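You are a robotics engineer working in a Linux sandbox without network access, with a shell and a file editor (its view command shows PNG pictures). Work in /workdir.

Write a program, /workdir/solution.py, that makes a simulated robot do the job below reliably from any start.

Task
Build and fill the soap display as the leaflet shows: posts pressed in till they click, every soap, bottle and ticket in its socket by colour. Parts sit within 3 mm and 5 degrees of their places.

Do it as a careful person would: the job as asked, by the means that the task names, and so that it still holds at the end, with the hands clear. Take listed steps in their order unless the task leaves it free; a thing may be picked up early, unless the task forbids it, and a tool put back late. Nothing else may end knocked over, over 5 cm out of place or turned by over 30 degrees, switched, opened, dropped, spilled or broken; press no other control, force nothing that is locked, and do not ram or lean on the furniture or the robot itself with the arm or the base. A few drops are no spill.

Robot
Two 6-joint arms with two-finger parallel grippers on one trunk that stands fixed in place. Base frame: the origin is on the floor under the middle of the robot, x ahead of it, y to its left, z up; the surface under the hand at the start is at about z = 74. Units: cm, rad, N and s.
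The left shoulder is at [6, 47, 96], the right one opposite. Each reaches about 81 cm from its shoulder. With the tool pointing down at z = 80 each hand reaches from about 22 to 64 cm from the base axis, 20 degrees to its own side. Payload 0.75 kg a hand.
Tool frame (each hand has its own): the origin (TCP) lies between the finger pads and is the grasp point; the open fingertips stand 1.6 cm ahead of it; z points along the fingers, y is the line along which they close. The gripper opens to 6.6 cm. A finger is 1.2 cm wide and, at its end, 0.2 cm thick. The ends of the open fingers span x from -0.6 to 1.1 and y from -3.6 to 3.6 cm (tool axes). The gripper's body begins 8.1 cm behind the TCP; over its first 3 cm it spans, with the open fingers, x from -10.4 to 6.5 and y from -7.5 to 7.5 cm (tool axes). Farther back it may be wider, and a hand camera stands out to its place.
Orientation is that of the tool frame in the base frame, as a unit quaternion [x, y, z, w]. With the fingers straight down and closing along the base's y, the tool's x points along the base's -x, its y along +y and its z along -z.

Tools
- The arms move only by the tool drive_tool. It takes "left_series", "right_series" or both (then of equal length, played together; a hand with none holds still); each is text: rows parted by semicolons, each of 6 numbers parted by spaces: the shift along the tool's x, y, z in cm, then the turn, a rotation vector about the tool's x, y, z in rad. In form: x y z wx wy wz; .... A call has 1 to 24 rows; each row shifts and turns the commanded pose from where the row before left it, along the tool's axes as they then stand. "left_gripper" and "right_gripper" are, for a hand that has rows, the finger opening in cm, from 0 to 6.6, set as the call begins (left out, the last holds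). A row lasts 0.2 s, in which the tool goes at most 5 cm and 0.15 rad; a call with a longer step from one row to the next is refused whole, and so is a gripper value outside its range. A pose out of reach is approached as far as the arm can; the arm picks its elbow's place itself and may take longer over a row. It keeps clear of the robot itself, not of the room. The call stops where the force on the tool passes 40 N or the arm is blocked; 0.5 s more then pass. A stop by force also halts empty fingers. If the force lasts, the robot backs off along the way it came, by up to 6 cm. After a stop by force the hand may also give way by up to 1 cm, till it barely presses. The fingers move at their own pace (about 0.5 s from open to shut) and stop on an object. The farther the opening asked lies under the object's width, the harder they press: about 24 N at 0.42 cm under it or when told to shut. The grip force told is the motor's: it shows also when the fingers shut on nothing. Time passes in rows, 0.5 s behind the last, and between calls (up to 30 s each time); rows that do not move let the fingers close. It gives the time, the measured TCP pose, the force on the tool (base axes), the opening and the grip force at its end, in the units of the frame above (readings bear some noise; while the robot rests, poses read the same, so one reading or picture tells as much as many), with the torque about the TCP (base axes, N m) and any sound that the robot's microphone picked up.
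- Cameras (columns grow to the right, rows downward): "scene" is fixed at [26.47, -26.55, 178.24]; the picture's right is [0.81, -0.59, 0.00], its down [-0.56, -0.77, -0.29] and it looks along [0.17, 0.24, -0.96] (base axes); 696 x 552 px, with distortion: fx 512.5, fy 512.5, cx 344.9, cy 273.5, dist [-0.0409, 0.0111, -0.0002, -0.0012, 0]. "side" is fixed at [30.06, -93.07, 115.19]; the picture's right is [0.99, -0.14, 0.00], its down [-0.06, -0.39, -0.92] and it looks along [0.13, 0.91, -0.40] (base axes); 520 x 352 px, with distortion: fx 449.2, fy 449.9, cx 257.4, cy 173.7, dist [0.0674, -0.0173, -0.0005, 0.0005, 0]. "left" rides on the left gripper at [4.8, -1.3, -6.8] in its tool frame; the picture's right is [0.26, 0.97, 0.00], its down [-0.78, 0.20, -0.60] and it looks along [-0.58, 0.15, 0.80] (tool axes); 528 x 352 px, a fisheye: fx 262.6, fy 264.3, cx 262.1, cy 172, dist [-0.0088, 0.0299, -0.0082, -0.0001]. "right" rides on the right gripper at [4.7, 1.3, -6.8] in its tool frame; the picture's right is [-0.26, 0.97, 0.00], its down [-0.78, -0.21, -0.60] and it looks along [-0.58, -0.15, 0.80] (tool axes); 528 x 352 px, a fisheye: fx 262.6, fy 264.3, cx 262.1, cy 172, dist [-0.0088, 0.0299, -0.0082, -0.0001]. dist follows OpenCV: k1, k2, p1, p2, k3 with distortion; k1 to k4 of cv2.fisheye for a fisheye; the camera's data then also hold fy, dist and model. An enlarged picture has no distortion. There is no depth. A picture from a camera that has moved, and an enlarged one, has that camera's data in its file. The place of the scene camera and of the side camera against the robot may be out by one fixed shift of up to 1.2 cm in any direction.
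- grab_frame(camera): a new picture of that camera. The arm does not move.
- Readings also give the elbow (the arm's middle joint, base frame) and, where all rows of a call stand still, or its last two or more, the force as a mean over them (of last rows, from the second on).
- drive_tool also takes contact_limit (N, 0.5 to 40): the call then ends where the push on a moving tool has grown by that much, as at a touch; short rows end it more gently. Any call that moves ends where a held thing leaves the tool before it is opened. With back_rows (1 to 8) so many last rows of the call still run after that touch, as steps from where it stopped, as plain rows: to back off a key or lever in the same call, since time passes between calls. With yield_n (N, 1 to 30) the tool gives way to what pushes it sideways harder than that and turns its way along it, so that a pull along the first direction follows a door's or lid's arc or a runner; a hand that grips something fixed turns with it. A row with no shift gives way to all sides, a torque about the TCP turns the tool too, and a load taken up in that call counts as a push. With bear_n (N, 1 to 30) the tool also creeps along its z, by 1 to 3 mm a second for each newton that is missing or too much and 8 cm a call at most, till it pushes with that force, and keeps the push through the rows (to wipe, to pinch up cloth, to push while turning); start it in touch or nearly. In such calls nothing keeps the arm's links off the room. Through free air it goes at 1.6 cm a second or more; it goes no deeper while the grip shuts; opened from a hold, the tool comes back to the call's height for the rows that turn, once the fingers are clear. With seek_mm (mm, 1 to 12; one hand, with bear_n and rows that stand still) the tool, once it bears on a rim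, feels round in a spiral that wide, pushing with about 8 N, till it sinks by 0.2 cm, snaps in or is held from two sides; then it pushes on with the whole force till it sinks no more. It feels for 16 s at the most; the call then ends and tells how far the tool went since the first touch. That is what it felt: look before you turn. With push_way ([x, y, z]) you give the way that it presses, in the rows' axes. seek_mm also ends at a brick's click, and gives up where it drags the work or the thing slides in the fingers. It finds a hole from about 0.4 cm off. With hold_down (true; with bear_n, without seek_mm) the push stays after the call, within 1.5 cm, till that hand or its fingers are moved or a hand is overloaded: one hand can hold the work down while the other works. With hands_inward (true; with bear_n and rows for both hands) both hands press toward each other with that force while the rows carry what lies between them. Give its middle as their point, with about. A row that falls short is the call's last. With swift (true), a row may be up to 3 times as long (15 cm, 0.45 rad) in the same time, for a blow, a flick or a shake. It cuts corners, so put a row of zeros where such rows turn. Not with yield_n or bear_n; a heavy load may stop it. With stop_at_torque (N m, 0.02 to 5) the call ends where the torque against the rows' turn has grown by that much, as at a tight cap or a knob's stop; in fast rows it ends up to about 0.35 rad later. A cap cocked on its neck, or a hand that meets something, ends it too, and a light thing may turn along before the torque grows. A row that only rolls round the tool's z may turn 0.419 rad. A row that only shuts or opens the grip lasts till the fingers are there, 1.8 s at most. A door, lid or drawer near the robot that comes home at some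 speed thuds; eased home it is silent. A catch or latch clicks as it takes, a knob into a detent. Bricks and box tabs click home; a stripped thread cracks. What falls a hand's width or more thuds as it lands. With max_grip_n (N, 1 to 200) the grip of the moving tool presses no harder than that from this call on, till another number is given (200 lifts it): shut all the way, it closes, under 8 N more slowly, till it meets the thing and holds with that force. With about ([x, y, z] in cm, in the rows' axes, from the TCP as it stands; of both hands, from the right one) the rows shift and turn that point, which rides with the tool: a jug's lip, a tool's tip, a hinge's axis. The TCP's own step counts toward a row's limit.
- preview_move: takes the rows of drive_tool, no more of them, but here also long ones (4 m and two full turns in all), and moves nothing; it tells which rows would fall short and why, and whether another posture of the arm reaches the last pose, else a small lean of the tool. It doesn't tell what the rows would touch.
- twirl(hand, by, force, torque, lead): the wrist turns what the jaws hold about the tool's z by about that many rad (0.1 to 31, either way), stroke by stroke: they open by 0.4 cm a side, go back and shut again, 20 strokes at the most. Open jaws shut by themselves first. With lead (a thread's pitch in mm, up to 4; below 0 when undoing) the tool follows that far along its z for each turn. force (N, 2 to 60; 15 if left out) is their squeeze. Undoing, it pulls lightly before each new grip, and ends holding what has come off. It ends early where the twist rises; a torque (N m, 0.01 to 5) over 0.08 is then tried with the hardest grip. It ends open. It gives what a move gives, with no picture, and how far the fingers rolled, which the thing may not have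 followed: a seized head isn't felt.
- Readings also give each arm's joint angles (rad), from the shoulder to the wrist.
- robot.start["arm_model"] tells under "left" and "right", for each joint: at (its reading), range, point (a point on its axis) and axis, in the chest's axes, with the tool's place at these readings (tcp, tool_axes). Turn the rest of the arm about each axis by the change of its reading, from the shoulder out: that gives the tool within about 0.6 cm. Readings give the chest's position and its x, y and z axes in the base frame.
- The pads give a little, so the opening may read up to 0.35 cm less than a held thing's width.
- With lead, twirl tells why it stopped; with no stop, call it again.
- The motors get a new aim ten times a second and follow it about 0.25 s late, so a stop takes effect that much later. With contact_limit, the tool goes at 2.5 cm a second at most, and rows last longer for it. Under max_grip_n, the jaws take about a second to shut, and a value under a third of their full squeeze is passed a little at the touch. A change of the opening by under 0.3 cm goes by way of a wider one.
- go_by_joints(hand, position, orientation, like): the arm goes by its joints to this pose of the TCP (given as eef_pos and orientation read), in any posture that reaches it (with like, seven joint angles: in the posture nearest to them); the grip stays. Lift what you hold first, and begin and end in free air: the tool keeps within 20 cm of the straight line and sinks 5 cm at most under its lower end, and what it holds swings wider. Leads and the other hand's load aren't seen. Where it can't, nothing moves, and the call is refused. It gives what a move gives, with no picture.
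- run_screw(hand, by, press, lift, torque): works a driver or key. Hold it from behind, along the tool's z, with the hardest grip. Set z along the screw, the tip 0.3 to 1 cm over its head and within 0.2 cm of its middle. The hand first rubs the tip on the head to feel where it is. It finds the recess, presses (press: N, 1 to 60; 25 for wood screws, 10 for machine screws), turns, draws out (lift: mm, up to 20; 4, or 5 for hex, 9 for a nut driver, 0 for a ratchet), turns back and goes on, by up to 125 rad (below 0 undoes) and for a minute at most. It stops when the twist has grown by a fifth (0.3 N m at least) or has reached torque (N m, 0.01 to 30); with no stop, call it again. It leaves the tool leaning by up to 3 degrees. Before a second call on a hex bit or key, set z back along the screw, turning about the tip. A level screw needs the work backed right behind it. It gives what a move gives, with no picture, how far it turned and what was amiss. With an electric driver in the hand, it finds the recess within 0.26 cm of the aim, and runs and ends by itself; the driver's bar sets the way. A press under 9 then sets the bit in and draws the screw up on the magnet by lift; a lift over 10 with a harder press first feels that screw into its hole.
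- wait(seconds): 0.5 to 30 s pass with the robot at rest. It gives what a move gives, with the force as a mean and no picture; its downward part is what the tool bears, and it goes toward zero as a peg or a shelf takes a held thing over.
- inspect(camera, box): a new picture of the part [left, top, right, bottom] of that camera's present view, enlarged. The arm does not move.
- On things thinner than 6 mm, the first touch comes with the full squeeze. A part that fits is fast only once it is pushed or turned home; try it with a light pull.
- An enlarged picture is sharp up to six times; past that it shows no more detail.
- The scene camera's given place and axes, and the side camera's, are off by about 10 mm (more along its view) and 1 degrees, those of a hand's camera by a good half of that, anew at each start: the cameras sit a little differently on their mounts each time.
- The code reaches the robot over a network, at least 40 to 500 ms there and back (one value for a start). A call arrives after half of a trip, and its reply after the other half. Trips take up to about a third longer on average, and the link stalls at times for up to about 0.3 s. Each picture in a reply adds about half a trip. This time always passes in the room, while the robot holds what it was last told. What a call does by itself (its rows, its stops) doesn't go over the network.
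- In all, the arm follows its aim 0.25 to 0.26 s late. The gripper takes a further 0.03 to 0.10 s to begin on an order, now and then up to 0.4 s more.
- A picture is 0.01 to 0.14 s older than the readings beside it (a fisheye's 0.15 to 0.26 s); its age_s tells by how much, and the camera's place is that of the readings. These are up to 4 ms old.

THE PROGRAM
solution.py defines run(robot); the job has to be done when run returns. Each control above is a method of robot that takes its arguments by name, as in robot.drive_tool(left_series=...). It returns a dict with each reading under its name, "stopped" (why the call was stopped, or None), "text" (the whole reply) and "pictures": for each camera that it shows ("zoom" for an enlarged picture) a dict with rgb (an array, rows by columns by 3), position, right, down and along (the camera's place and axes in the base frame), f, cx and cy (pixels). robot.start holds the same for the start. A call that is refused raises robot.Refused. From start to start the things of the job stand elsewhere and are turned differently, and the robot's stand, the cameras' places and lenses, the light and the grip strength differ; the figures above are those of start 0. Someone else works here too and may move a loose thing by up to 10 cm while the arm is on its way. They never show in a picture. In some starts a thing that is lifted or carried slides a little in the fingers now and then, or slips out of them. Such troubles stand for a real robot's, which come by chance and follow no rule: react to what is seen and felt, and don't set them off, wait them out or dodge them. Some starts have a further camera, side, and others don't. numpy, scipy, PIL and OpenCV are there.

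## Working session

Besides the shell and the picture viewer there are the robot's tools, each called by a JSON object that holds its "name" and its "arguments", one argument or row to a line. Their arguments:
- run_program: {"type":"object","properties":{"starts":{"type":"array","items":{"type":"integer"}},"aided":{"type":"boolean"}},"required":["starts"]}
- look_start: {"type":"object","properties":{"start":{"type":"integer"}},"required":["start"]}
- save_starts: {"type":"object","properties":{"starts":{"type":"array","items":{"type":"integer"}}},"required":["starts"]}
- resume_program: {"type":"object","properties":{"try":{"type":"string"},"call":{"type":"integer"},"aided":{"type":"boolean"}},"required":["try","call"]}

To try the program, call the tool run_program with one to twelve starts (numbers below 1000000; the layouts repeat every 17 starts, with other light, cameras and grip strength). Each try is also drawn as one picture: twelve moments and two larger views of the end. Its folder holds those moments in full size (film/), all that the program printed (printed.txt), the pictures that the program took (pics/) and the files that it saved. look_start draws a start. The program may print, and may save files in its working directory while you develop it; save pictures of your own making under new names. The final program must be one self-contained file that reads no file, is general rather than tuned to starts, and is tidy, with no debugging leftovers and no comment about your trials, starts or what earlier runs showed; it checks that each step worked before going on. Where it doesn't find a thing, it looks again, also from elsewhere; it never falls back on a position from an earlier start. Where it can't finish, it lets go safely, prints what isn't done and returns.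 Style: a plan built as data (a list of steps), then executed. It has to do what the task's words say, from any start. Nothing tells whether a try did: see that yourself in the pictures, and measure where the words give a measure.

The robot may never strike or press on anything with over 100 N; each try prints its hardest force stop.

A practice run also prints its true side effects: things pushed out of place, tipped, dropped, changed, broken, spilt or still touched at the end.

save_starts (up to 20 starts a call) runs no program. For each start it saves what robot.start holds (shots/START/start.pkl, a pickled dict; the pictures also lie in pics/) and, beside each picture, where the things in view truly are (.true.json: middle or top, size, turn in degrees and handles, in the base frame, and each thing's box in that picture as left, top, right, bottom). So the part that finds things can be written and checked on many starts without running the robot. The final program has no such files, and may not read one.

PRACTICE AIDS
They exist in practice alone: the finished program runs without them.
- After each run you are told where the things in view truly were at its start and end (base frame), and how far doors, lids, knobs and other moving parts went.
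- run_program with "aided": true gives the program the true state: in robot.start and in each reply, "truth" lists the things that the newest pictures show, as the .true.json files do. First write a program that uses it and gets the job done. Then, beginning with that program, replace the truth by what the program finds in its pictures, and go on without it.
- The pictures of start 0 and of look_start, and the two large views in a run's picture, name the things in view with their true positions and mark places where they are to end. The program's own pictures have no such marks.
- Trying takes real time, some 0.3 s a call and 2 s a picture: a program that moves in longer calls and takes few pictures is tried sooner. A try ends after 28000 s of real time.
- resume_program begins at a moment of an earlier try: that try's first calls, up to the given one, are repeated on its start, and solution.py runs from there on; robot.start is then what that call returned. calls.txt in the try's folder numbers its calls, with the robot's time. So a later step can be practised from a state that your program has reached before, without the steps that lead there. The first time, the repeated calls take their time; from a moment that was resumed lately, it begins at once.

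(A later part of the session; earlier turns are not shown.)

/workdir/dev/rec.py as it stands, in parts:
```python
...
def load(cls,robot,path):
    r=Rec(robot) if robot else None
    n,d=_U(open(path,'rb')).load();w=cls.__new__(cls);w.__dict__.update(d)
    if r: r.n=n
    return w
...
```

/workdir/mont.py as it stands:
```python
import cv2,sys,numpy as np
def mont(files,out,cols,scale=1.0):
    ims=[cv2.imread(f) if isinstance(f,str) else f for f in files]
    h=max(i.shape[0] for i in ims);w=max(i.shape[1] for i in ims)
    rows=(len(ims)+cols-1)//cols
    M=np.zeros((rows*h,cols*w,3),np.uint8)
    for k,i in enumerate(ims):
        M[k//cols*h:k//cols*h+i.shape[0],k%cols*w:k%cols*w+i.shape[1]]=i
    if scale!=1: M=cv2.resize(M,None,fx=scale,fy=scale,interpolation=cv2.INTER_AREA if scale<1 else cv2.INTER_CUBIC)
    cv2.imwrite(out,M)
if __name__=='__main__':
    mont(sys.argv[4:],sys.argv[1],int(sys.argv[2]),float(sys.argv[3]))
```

{"name": "resume_program", "arguments": {
  "try": "011_start16",
  "call": 81,
  "aided": true
}}

```text
start 16: the program ran to its end; ended at 502 s after 205 calls; force stops 0; side effects: none; picture: runs/013_start16/film.png
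truly, at the start (base frame, cm): display base middle [44.3, -9.3, 75.1], turned -93.0 degrees; shelf support middle [30.6, -43.2, 74.6], turned 94.0 degrees; shelf support middle [43.3, -44.4, 74.6], turned 116.0 degrees; bottle shelf middle [28.8, -5.3, 74.9], turned -84.0 degrees; header board middle [53.0, -38.0, 77.9], turned -90.0 degrees; pink soap box middle [37.1, 30.9, 77.3], turned 40.0 degrees; pink price ticket middle [31.7, 12.5, 76.1], turned -90.0 degrees; yellow soap box middle [49.9, 9.4, 77.3], turned 178.0 degrees; yellow price ticket middle [43.1, 12.5, 76.1], turned -90.0 degrees; green soap box middle [54.6, 16.7, 77.3], turned 87.0 degrees; green price ticket middle [35.5, 12.5, 76.1], turned -90.0 degrees; blue soap box middle [55.5, 31.7, 77.3], turned -15.0 degrees; blue price ticket middle [27.9, 12.5, 76.1], turned -90.0 degrees; purple soap box middle [37.3, 21.7, 77.3], turned 1.0 degrees; purple price ticket middle [39.3, 12.5, 76.1], turned -90.0 degrees; orange hand wash bottle middle [46.4, 24.6, 78.6], turned 80.0 degrees
truly, at the end (base frame, cm): display base middle [52.0, -7.8, 75.1], turned -90.0 degrees; shelf support middle [54.5, 4.5, 78.9], turned 90.0 degrees; shelf support middle [54.5, -20.1, 78.9], turned 90.0 degrees; bottle shelf middle [54.5, -7.9, 82.6], turned -90.0 degrees; header board middle [58.6, -7.7, 99.0], turned -90.0 degrees; pink soap box middle [37.1, 30.9, 77.3], turned 40.0 degrees; pink price ticket middle [31.7, 12.5, 76.1], turned -90.0 degrees; yellow soap box middle [49.9, 9.4, 77.3], turned 178.0 degrees; yellow price ticket middle [43.1, 12.5, 76.1], turned -90.0 degrees; green soap box middle [54.6, 16.7, 77.3], turned 87.0 degrees; green price ticket middle [35.5, 12.5, 76.1], turned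 -90.0 degrees; blue soap box middle [55.5, 31.7, 77.3], turned -15.0 degrees; blue price ticket middle [27.9, 12.5, 76.1], turned -90.0 degrees; purple soap box middle [37.3, 21.7, 77.3], turned 1.0 degrees; purple price ticket middle [39.3, 12.5, 76.1], turned -90.0 degrees; orange hand wash bottle middle [46.4, 24.6, 78.6], turned 80.0 degrees
```

```bash
cd /workdir
dev/lg 013_ | cut -c1-190 | grep -vE "near|\] at |saved"; cd runs/013_start16; ls film | tail -3
```

```text
[81 0] ===== Step(kind='support', paint='wood', seat=(-12.3, 2.6, 0, depth=1.1 [.45 -. 4.6] [-.866 . -.5] [.5 -. -.866]
[84 156] sight wood support (0.9135802469135802, 74 [.069 -.008 -.013 .001 -. .002]
[87 163] shut [-.11 -.073 -.161 .001 . -.006] 5.09
[94 176] peck [. .] [-.34 -.13 -.06]
[95 178] peck [.238 .091] [-.07 .06 -.13]
[96 180] peck [.287 .049] [.09 .01 -.07]
[97 182] peck [.224 .042] [.07 .01 -.06]
[98 185] peck [.175 .035] [-.06 .05 -.15]
[99 187] peck [.217 .] [-.01 -.04 -.09]
[100 189] peck [.224 .028] [.08 -.03 -.08]
[101 191] peck [.168 .049] [-.07 .12 -.39]
[105 197] peck [. .] [.05 .09 -.59]
[106 198] press -1.0 [.04 .07 -1.11] [-6.5 -5.4 5.2] 
[107 200] press -1.5 [-.1 .13 -1.11] [-9.6 -8.9 7.9] 
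[108 201] press -2.0 [-.26 .18 -1.13] [-8.9 -8.5 10.3] 
[113 209] [{'name': 'shelf support', 'centre': [47.6, 2.9, 78.9], 'size': [1.2, 5.2, 7.7], 'yaw': 87.0, 'tilt': 180, 'foot_top_z': [75.1, 82.8]}, {'name': 'shelf support', 'centre': [43.3, -
[113 209] ===== Step(kind='support', paint='wood', seat=(12.3, 2.6, 0, depth=1.1 [.45 -. 4.6] [-.866 . -.5] [.5 -. -.866]
[117 216] sight wood support (0.9135802469135802, 74 [-.088 .123 .002 .001 .001 .001]
[120 223] shut [.165 .009 .079 .004 -.006 -.004] 5.09
[127 236] peck [. .] [.1 .06 -.62]
[131 242] peck [. .] [-.02 -.04 -.1]
[132 244] peck [.014 .028] [-.04 .12 -.44]
[133 246] press -1.0 [-.01 .11 -.83] [-4.6 -1.6 3.6] 
[134 247] press -1.5 [-.06 .13 -1.18] [-6.1 -1.9 9.1] 
[135 248] press -2.0 [-.16 .17 -1.2] [-10.5 -4.6 13.1] 
[140 256] [{'name': 'shelf support', 'centre': [47.6, 2.9, 78.9], 'size': [1.2, 5.2, 7.7], 'yaw': 87.0, 'tilt': 180, 'foot_top_z': [75.1, 82.8]}, {'name': 'shelf support', 'centre': [46.3, -
[140 256] ===== Step(kind='shelf', paint='wood', seat=(0, 2.6, 5.5, depth=1.1 [. . 1.2] [-.174 . -.985] [-.985 . .174]
[144 264] sight wood shelf (0.9923664122137404, 130 [.073 .048 .023 -. -.003 -.]
[148 273] shut [.035 .186 .051 .001 -.004 .003] 5.17
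[155 284] peck [. .] [.16 .09 -.7]
[159 290] peck [. .] [-.05 .11 -.65]
[160 291] press -1.0 [-.04 .05 -.99] [-2.1 -3. 2.9] 
[161 293] press -1.5 [-.13 .17 -1.06] [3.3 3.2 7.4] 
[162 294] press -2.0 [-.28 .19 -1.04] [2.4 2. 11.3] 
[167 302] [{'name': 'shelf support', 'centre': [47.6, 2.9, 78.9], 'size': [1.2, 5.2, 7.7], 'yaw': 87.0, 'tilt': 180, 'foot_top_z': [75.1, 82.8]}, {'name': 'shelf support', 'centre': [46.3, -
[167 302] ===== Step(kind='post', paint='white', seat=(-8.0, 6.6, 0, depth=1.2 [. -.3 10.5] [. .94 -.342] [. -.342 -.94]
[171 308] sight white post (0.989247311827957, 92 [.053 .046 .027 -. . -.]
[174 314] shut [-.018 .096 -.136 . -.001 .005] 1.48
[175 316] refused swing [.324 .383 2.051 .198 1.063 .169] [1.121 .372 1.477 -1.605 1.92 1.499]
[182 334] peck [. .] [.25 .07 -.38]
[186 340] peck [. .] [.23 -.02 -.51]
[187 341] press -1.0 [.13 .11 -.51] [-4.5 -7.1 6.1] 
[188 343] press -1.5 [.08 .29 -.51] [-5.7 -9.2 9.6] 
[189 344] press -2.0 [-.09 .48 -.52] [-5.4 -9.1 10.7] 
[190 346] press -2.5 [-.13 .3 -1.63] [-3.3 -3.2 8.5] heard: snap
[191 347] press -3.0 [-.16 .36 -1.64] [-4.7 -5.1 9.8] 
[192 348] press -3.5 [-.16 .49 -1.64] [-8.8 -11.2 14.7] 
[193 350] press -4.0 [-.21 .67 -1.66] [-12.3 -15.8 17.2] 
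[194 352] press -4.5 [-.24 .92 -1.87] [-12.8 -16.1 18.5] 
[195 353] press -5.0 [-.21 1.01 -2.29] [-9.1 -11.1 16.8] 
[196 354] press -5.5 [-.27 1.12 -2.44] [-10.6 -14.2 19.3] 
[197 356] press -6.0 [-.25 1.32 -2.87] [-10.7 -14.8 19.2] 
[202 364] []
[202 364] ===== Step(kind='post', paint='white', seat=(8.0, 6.6, 0, depth=1.2 [-. -.3 10.5] [. .985 -.174] [-. -.174 -.985]
[206 370] sight white post (0.8602150537634409, 80 [.076 .058 -. .001 . -.002]
[209 376] shut [-.124 -.007 -.071 -.003 .003 .003] 1.48
[216 390] peck [. .] [.46 .1 -.69]
[220 395] peck [. .] [-.42 -.14 -.6]
[221 397] press -1.0 [-.07 -.18 -1.12] [-4.5 -2.5 4.4] 
[222 399] press -1.5 [-.09 -.05 -1.24] [-3. -4.4 5.9] 
[223 400] press -2.0 [-.01 -.1 -1.9] [-2.3 -2.6 4.4] 
[224 402] press -2.5 [-.01 -.02 -2.1] [-4.9 -3.2 6.2] 
[225 403] press -3.0 [-.08 .17 -2.19] [-9.4 -6. 11.2] heard: snap
[226 404] press -3.5 [-.2 .38 -2.2] [-10.3 -7.1 15.1] 
[227 406] press -4.0 [-.25 .53 -2.22] [-11.1 -8.6 17.2] 
[228 407] press -4.5 [-.28 .72 -2.44] [-12.2 -9.8 19.6] 
[229 409] press -5.0 [-.26 .9 -2.92] [-11.5 -9.6 20.2] 
[230 410] press -5.5 [-.26 1.09 -3.1] [-10.1 -8.1 20.] 
[231 412] press -6.0 [-.33 1.21 -3.3] [-11.7 -9.1 21.7] 
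[236 420] []
[236 420] ===== Step(kind='header', paint='teal', seat=(0, 6.6, 19.3, depth=2.2 [. -. 4.8] [-.643 . -.766] [-.766 . .643]
[241 428] sight teal header (0.5409836065573771, 33 [-.074 -.13 .018 -. -. -.003]
[244 434] shut [-.048 .095 -.078 -.002 .005 .002] .49
[251 446] peck [. .] [.04 .15 -1.13]
[255 452] peck [. .] [.08 .11 -.68]
[256 454] press -1.0 [.08 .1 -.72] [-1.5 -.9 1.2] 
[257 455] press -1.5 [.09 .09 -1.33] [4.2 2.2 3.6] 
[258 456] press -2.0 [.05 .11 -1.79] [-.9 -.5 1.1] 
[259 458] press -2.5 [-.02 .17 -1.94] [-.3 -.7 3.7] 
[260 459] press -3.0 [-.24 .2 -1.97] [5.5 1.3 11.] 
[265 467] [{'name': 'header board', 'centre': [51.0, -8.8, 99.0], 'size': [22.0, .6, 7.0], 'yaw': -93.0, 'tilt': 0, 'foot_top_z': [95.5, 102.5]}]
[265 467] Stance(cost=0.2923875432526027, hold=[[1., ., ., 5.6],
 [., -1., ., -6.24],
 [., ., -1., .75],
 [., ., ., 1.]], q=[.761, .64, 1.632, .059, .899, -.824]
[272 480] [-.041 .126 .015 .001 .001 -.001] 3.91
[273 482] drag [1.897 -.078 .148 .023 -.036 -.018] [-21.4 -13.7 12.3] 3.95
[274 484] drag [1.814 -.672 .433 .016 -.031 -.03] [-18.9 -8.4 5.] 3.95
[275 485] drag [1.909 -.916 .422 .017 -.03 -.038] [-15.5 -6.3 2.2] 3.95
[276 487] drag [2.74 -1.231 .432 .025 -.039 -.05] [-22.4 -10.6 6.9] 3.95
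[277 488] drag [2.045 -1.444 .435 .009 -.027 -.042] [-18.8 -7.1 2.2] 3.95
[278 490] turn [1.758 -1.137 .451 .009 -.026 -.054] [-2.3 3.1 -1.3] 3.99
[279 491] turn [1.478 -.773 .461 .01 -.023 -.048] [-.1 2.5 -1.1] 4.07
[280 493] turn [1.25 -.468 .455 .014 -.017 -.051] [-4.7 -1.6 -.4] 4.18
[281 495] base by hand [8.493 .803 -.642 -.017 .015 -.096]
09_450s.png
10_501s.png
11_502s.png
```

```bash
cd /workdir; dev/lg 013_ | grep gauge | cut -c1-200; dev/lg 013_ | grep "^\[140.*name" | cut -c150-; cd runs/013_start16/fit; ls | tr '\n' ' '; python3 /workdir/mont.py /workdir/v/a.png 3 0.75 0093_gauge_0.jpg 0093_gauge_1.jpg 0181_gauge_1.jpg 0215_gauge_0.jpg 0215_gauge_1.jpg ../film/11_502s.png
```

```text
[93 172] gauge [[.97, 69.], [.76, 25.]] moved [-.014 -.003 .06 .001 -.006 .007] base [.013 -.15 -.001] at [-.313 -.161 2.386] up [.013 -.007] w 5.09
[104 193] gauge [[.99, 70.], [.88, 28.]] moved [.017 .009 -.037 .007 -.023 .007] base [.023 .011 .001] at [-.126 .05 2.204] up [.008 -.021] w 5.09
[111 203] gauge [[.93, 51.], [.81, 22.]] moved [-.015 .028 .01 .011 .041 .012] base [-.014 -.031 -.] at [-.221 .034 .041] up [.009 .027] w 5.09
[126 232] gauge [[.97, 70.], [.82, 49.]] moved [.293 -.025 -.096 .009 .004 .008] base [.061 .013 -.] at [.16 -.43 2.054] up [.013 .006] w 5.09
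[130 238] gauge [[.97, 70.], [.82, 50.]] moved [.006 -.004 -. .001 -.005 .001] base [.001 .007 -.] at [-.001 -.108 2.296] up [.004 .] w 5.09
[138 250] gauge [[.96, 55.], [.8, 44.]] moved [-.025 -.008 -.04 -.015 .033 .] base [-.009 -.059 .] at [-.091 .039 .016] up [.008 .022] w 5.09
[154 280] gauge [[.98, 125.], [.95, 105.]] moved [.158 .062 -.082 -.003 .006 -.003] base [-.033 .107 .] at [-.021 -.007 2.049] up [.003 -.003] w 5.17
[158 286] gauge [[.98, 126.], [.9, 100.]] moved [.029 .005 .004 -.002 -.001 -.] base [.023 -.004 -.] at [.314 -.27 1.83] up [.011 .012] w 5.17
[165 296] gauge [[.97, 121.], [.94, 101.]] moved [.017 -.007 -.035 .003 -.013 .009] base [.002 .008 -.] at [-.21 .062 .061] up [-.002 .003] w 5.13
[181 330] gauge [[.8, 40.], [.94, 193.]] moved [.143 .021 .128 -.019 .006 -.001] base [-.007 -.062 .002] at [-.352 -.157 2.353] up [.009 -.001] w 1.48
[185 336] gauge [[.8, 40.], [.97, 198.]] moved [.112 .007 .045 -.002 .001 .001] base [.011 -.026 .] at [-.007 -.037 2.333] up [.002 .001] w 1.48
[200 357] gauge [[.71, 17.], [.68, 99.]] moved [.334 -.008 -.528 -.016 .068 -.006] base [-.106 .106 -.001] at [-.154 -.062 -1.852] up [.017 -.001] w 1.48
[215 386] gauge [[.6, 29.], [.79, 130.]] moved [.526 .026 .229 -.021 . .006] base [.145 -.021 -.002] at [-.008 -.155 1.894] up [.011 -.003] w 1.48
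[219 392] gauge [[.62, 29.], [.87, 153.]] moved [.383 .063 .109 .046 -. .007] base [.12 -.052 .] at [.018 -.077 1.904] up [.003 .01] w 1.48
[234 414] gauge [[.32, 8.], [.74, 120.]] moved [-.4 .003 -.646 -. .061 -.016] base [.111 -.234 .001] at [-.367 -.348 -1.633] up [.004 .003] w 1.48
[250 442] gauge [[.52, 12.], [.3, 16.]] moved [-.084 .077 -.2 -.004 -.014 .012] base [-.276 .299 .001] at [.387 .031 3.002] up [.02 .018] w .49
[254 448] gauge [[.48, 11.], [.26, 14.]] moved [-.038 .007 -.189 .004 .005 .004] base [.013 .05 .] at [.469 -.145 2.784] up [.021 .003] w .49
[263 461] gauge [[.5, 13.], [.43, 16.]] moved [-.311 -.015 -.363 .037 -.12 .005] base [-.006 .008 -.] at [.935 -.093 .352] up [.034 .104] w .49
ame': 'shelf support', 'centre': [46.3, -21.7, 78.9], 'size': [1.2, 5.2, 7.7], 'yaw': 87.0, 'tilt': 180, 'foot_top_z': [75.1, 82.8]}]
0084_sight_0.jpg 0093_gauge_0.jpg 0093_gauge_1.jpg 0104_gauge_0.jpg 0104_gauge_1.jpg 0111_gauge_0.jpg 0111_gauge_1.jpg 0117_sight_0.jpg 0126_gauge_0.jpg 0126_gauge_1.jpg 0130_gauge_0.jpg 0130_gauge_1.jpg 0138_gauge_0.jpg 0138_gauge_1.jpg 0144_sight_0.jpg 0154_gauge_0.jpg 0154_gauge_1.jpg 0158_gauge_0.jpg 0158_gauge_1.jpg 0165_gauge_0.jpg 0165_gauge_1.jpg 0171_sight_0.jpg 0181_gauge_0.jpg 0181_gauge_1.jpg 0185_gauge_0.jpg 0185_gauge_1.jpg 0200_gauge_0.jpg 0200_gauge_1.jpg 0206_sight_0.jpg 0215_gauge_0.jpg 0215_gauge_1.jpg 0219_gauge_0.jpg 0219_gauge_1.jpg 0234_gauge_0.jpg 0234_gauge_1.jpg 0241_sight_0.jpg 0250_gauge_0.jpg 0250_gauge_1.jpg 0254_gauge_0.jpg 0254_gauge_1.jpg 0263_gauge_0.jpg 0263_gauge_1.jpg 
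```

View /workdir/v/a.png

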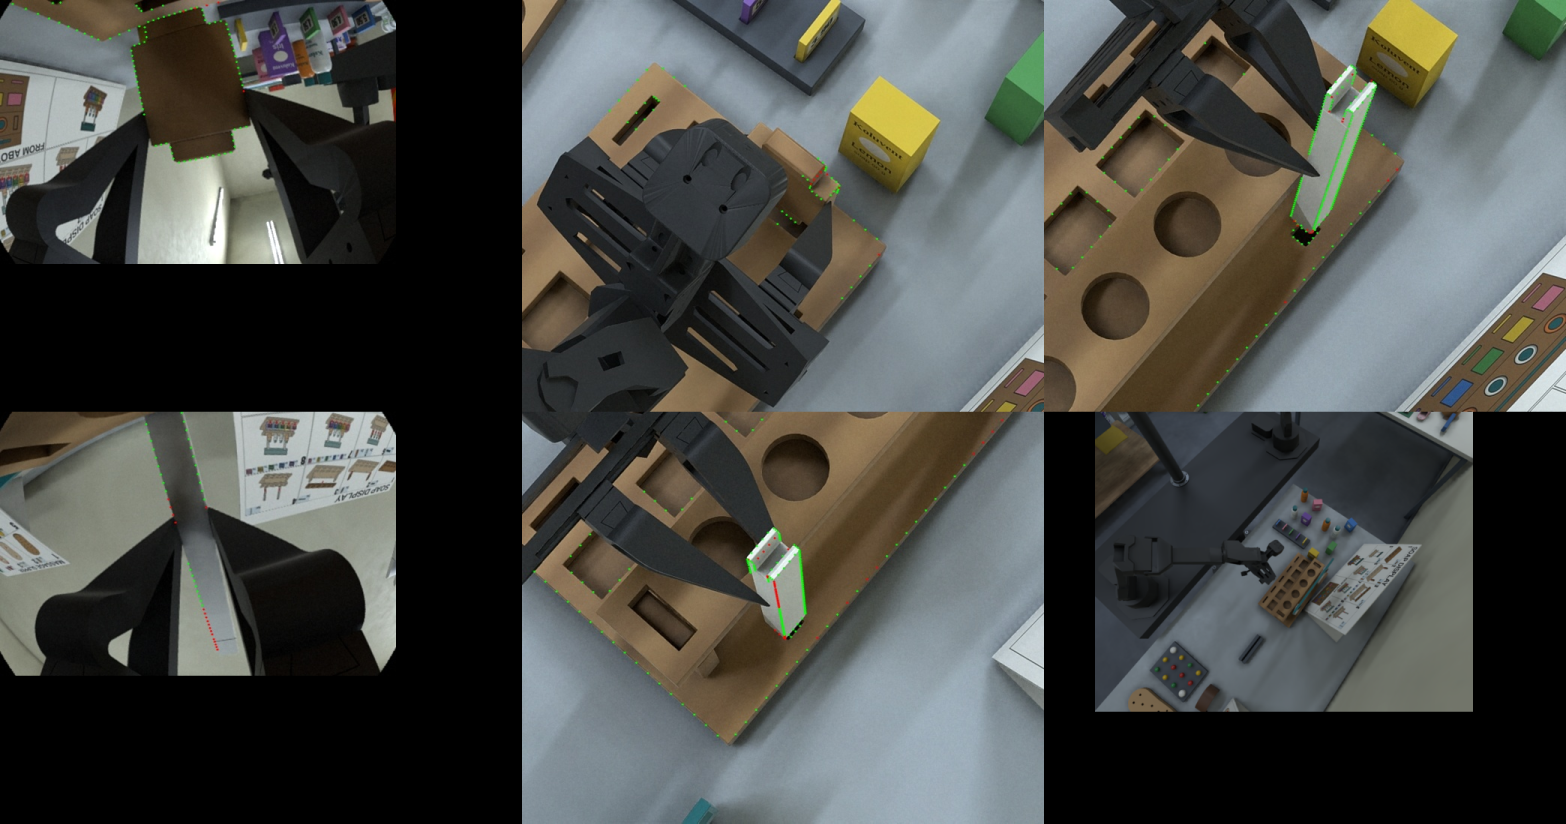

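```bash
cd /workdir
python3 - <<'E'
import json
for n in range(17):
    t=json.load(open(f'shots/{n}/pics/000_scene.true.json'));t=t if isinstance(t,list) else t.get('things',t)
    print(n,[(x['yaw'],x.get('tilt')) for x in t if 'support' in x['name']],end='; ')
E
cd runs/013_start16/fit; python3 /workdir/mont.py /workdir/v/a.png 3 0.8 0241_sight_0.jpg 0250_gauge_0.jpg 0250_gauge_1.jpg
```

```text
0 [(117.0, 90), (84.0, 90)]; 1 [(92.0, 90), (75.0, 90)]; 2 [(78.0, 90), (99.0, 90)]; 3 [(74.0, 90), (72.0, 90)]; 4 [(91.0, 90), (70.0, 90)]; 5 [(111.0, 90), (73.0, 90)]; 6 [(101.0, 90), (112.0, 90)]; 7 [(112.0, 90), (98.0, 90)]; 8 [(110.0, 90), (109.0, 90)]; 9 [(76.0, 90), (117.0, 90)]; 10 [(108.0, 90), (75.0, 90)]; 11 [(90.0, 90), (56.0, 90)]; 12 [(98.0, 90), (86.0, 90)]; 13 [(112.0, 90), (112.0, 90)]; 14 [(130.0, 90), (84.0, 90)]; 15 [(86.0, 90), (95.0, 90)]; 16 [(94.0, 90), (116.0, 90)]; 
```

View /workdir/v/a.png

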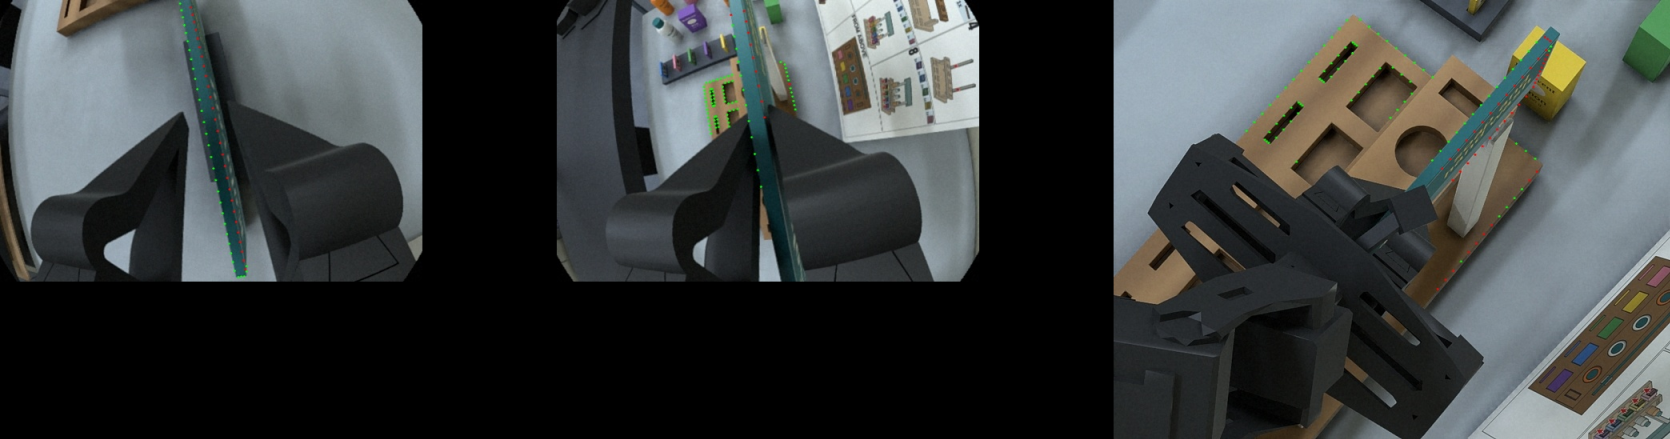

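```bash
cd /workdir && ls -la . src dev && wc -l src/*.py
```

```text
.:
total 120
drwxr-xr-x  9 agent agent  4096 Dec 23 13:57 .
drwxr-xr-x 22 root  root   4096 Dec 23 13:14 ..
-rwxr-xr-x  1 agent agent   142 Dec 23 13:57 build.sh
drwxr-xr-x  2 agent agent  4096 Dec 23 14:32 dev
-rw-r--r--  1 agent agent   612 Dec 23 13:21 mont.py
drwxr-xr-x  2 agent agent  4096 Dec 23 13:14 pics
drwxr-xr-x 27 agent agent  4096 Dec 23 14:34 runs
drwxr-xr-x 22 agent agent  4096 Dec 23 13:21 shots
-rw-r--r--  1 agent agent 70002 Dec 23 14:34 solution.py
drwxr-xr-x  2 agent agent  4096 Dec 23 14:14 src
drwxr-xr-x  3 agent agent  4096 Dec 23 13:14 start0
drwxr-xr-x  2 agent agent  4096 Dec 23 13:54 v

dev:
total 168
drwxr-xr-x 2 agent agent  4096 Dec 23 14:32 .
drwxr-xr-x 9 agent agent  4096 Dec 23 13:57 ..
-rw-r--r-- 1 agent agent 38772 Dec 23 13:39 cal0.pkl
-rw-r--r-- 1 agent agent 38772 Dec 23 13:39 cal16.pkl
-rw-r--r-- 1 agent agent 38772 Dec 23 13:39 cal7.pkl
-rw-r--r-- 1 agent agent  1260 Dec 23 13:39 calib1.py
-rw-r--r-- 1 agent agent  1627 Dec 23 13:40 calib2.py
-rw-r--r-- 1 agent agent   393 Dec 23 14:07 ed.py
-rw-r--r-- 1 agent agent  1477 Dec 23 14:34 exp1.py
-rw-r--r-- 1 agent agent  1385 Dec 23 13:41 exp_head.py
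-rw-r--r-- 1 agent agent  1391 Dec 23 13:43 fric.py
-rwxr-xr-x 1 agent agent   151 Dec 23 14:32 lg
-rw-r--r-- 1 agent agent  3294 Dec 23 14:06 lib.py
-rw-r--r-- 1 agent agent  2908 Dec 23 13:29 meas.py
-rw-r--r-- 1 agent agent  2892 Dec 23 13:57 rec.py

src:
total 100
drwxr-xr-x 2 agent agent  4096 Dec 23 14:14 .
drwxr-xr-x 9 agent agent  4096 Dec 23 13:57 ..
-rw-r--r-- 1 agent agent  4172 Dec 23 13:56 a_geom.py
-rw-r--r-- 1 agent agent  5460 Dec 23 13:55 b_kin.py
-rw-r--r-- 1 agent agent  5444 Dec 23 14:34 c_parts.py
-rw-r--r-- 1 agent agent 13427 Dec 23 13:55 d_vision.py
-rw-r--r-- 1 agent agent  6185 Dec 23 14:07 e_survey.py
-rw-r--r-- 1 agent agent  6340 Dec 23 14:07 f_arm.py
-rw-r--r-- 1 agent agent  8249 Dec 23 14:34 g_plan.py
-rw-r--r-- 1 agent agent  6425 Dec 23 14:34 h_bench.py
-rw-r--r-- 1 agent agent  4852 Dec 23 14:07 i_work.py
-rw-r--r-- 1 agent agent  4099 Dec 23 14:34 j_handle.py
  136 src/a_geom.py
  106 src/b_kin.py
  122 src/c_parts.py
  257 src/d_vision.py
  106 src/e_survey.py
  137 src/f_arm.py
  156 src/g_plan.py
  120 src/h_bench.py
  100 src/i_work.py
   78 src/j_handle.py
 1318 total
```

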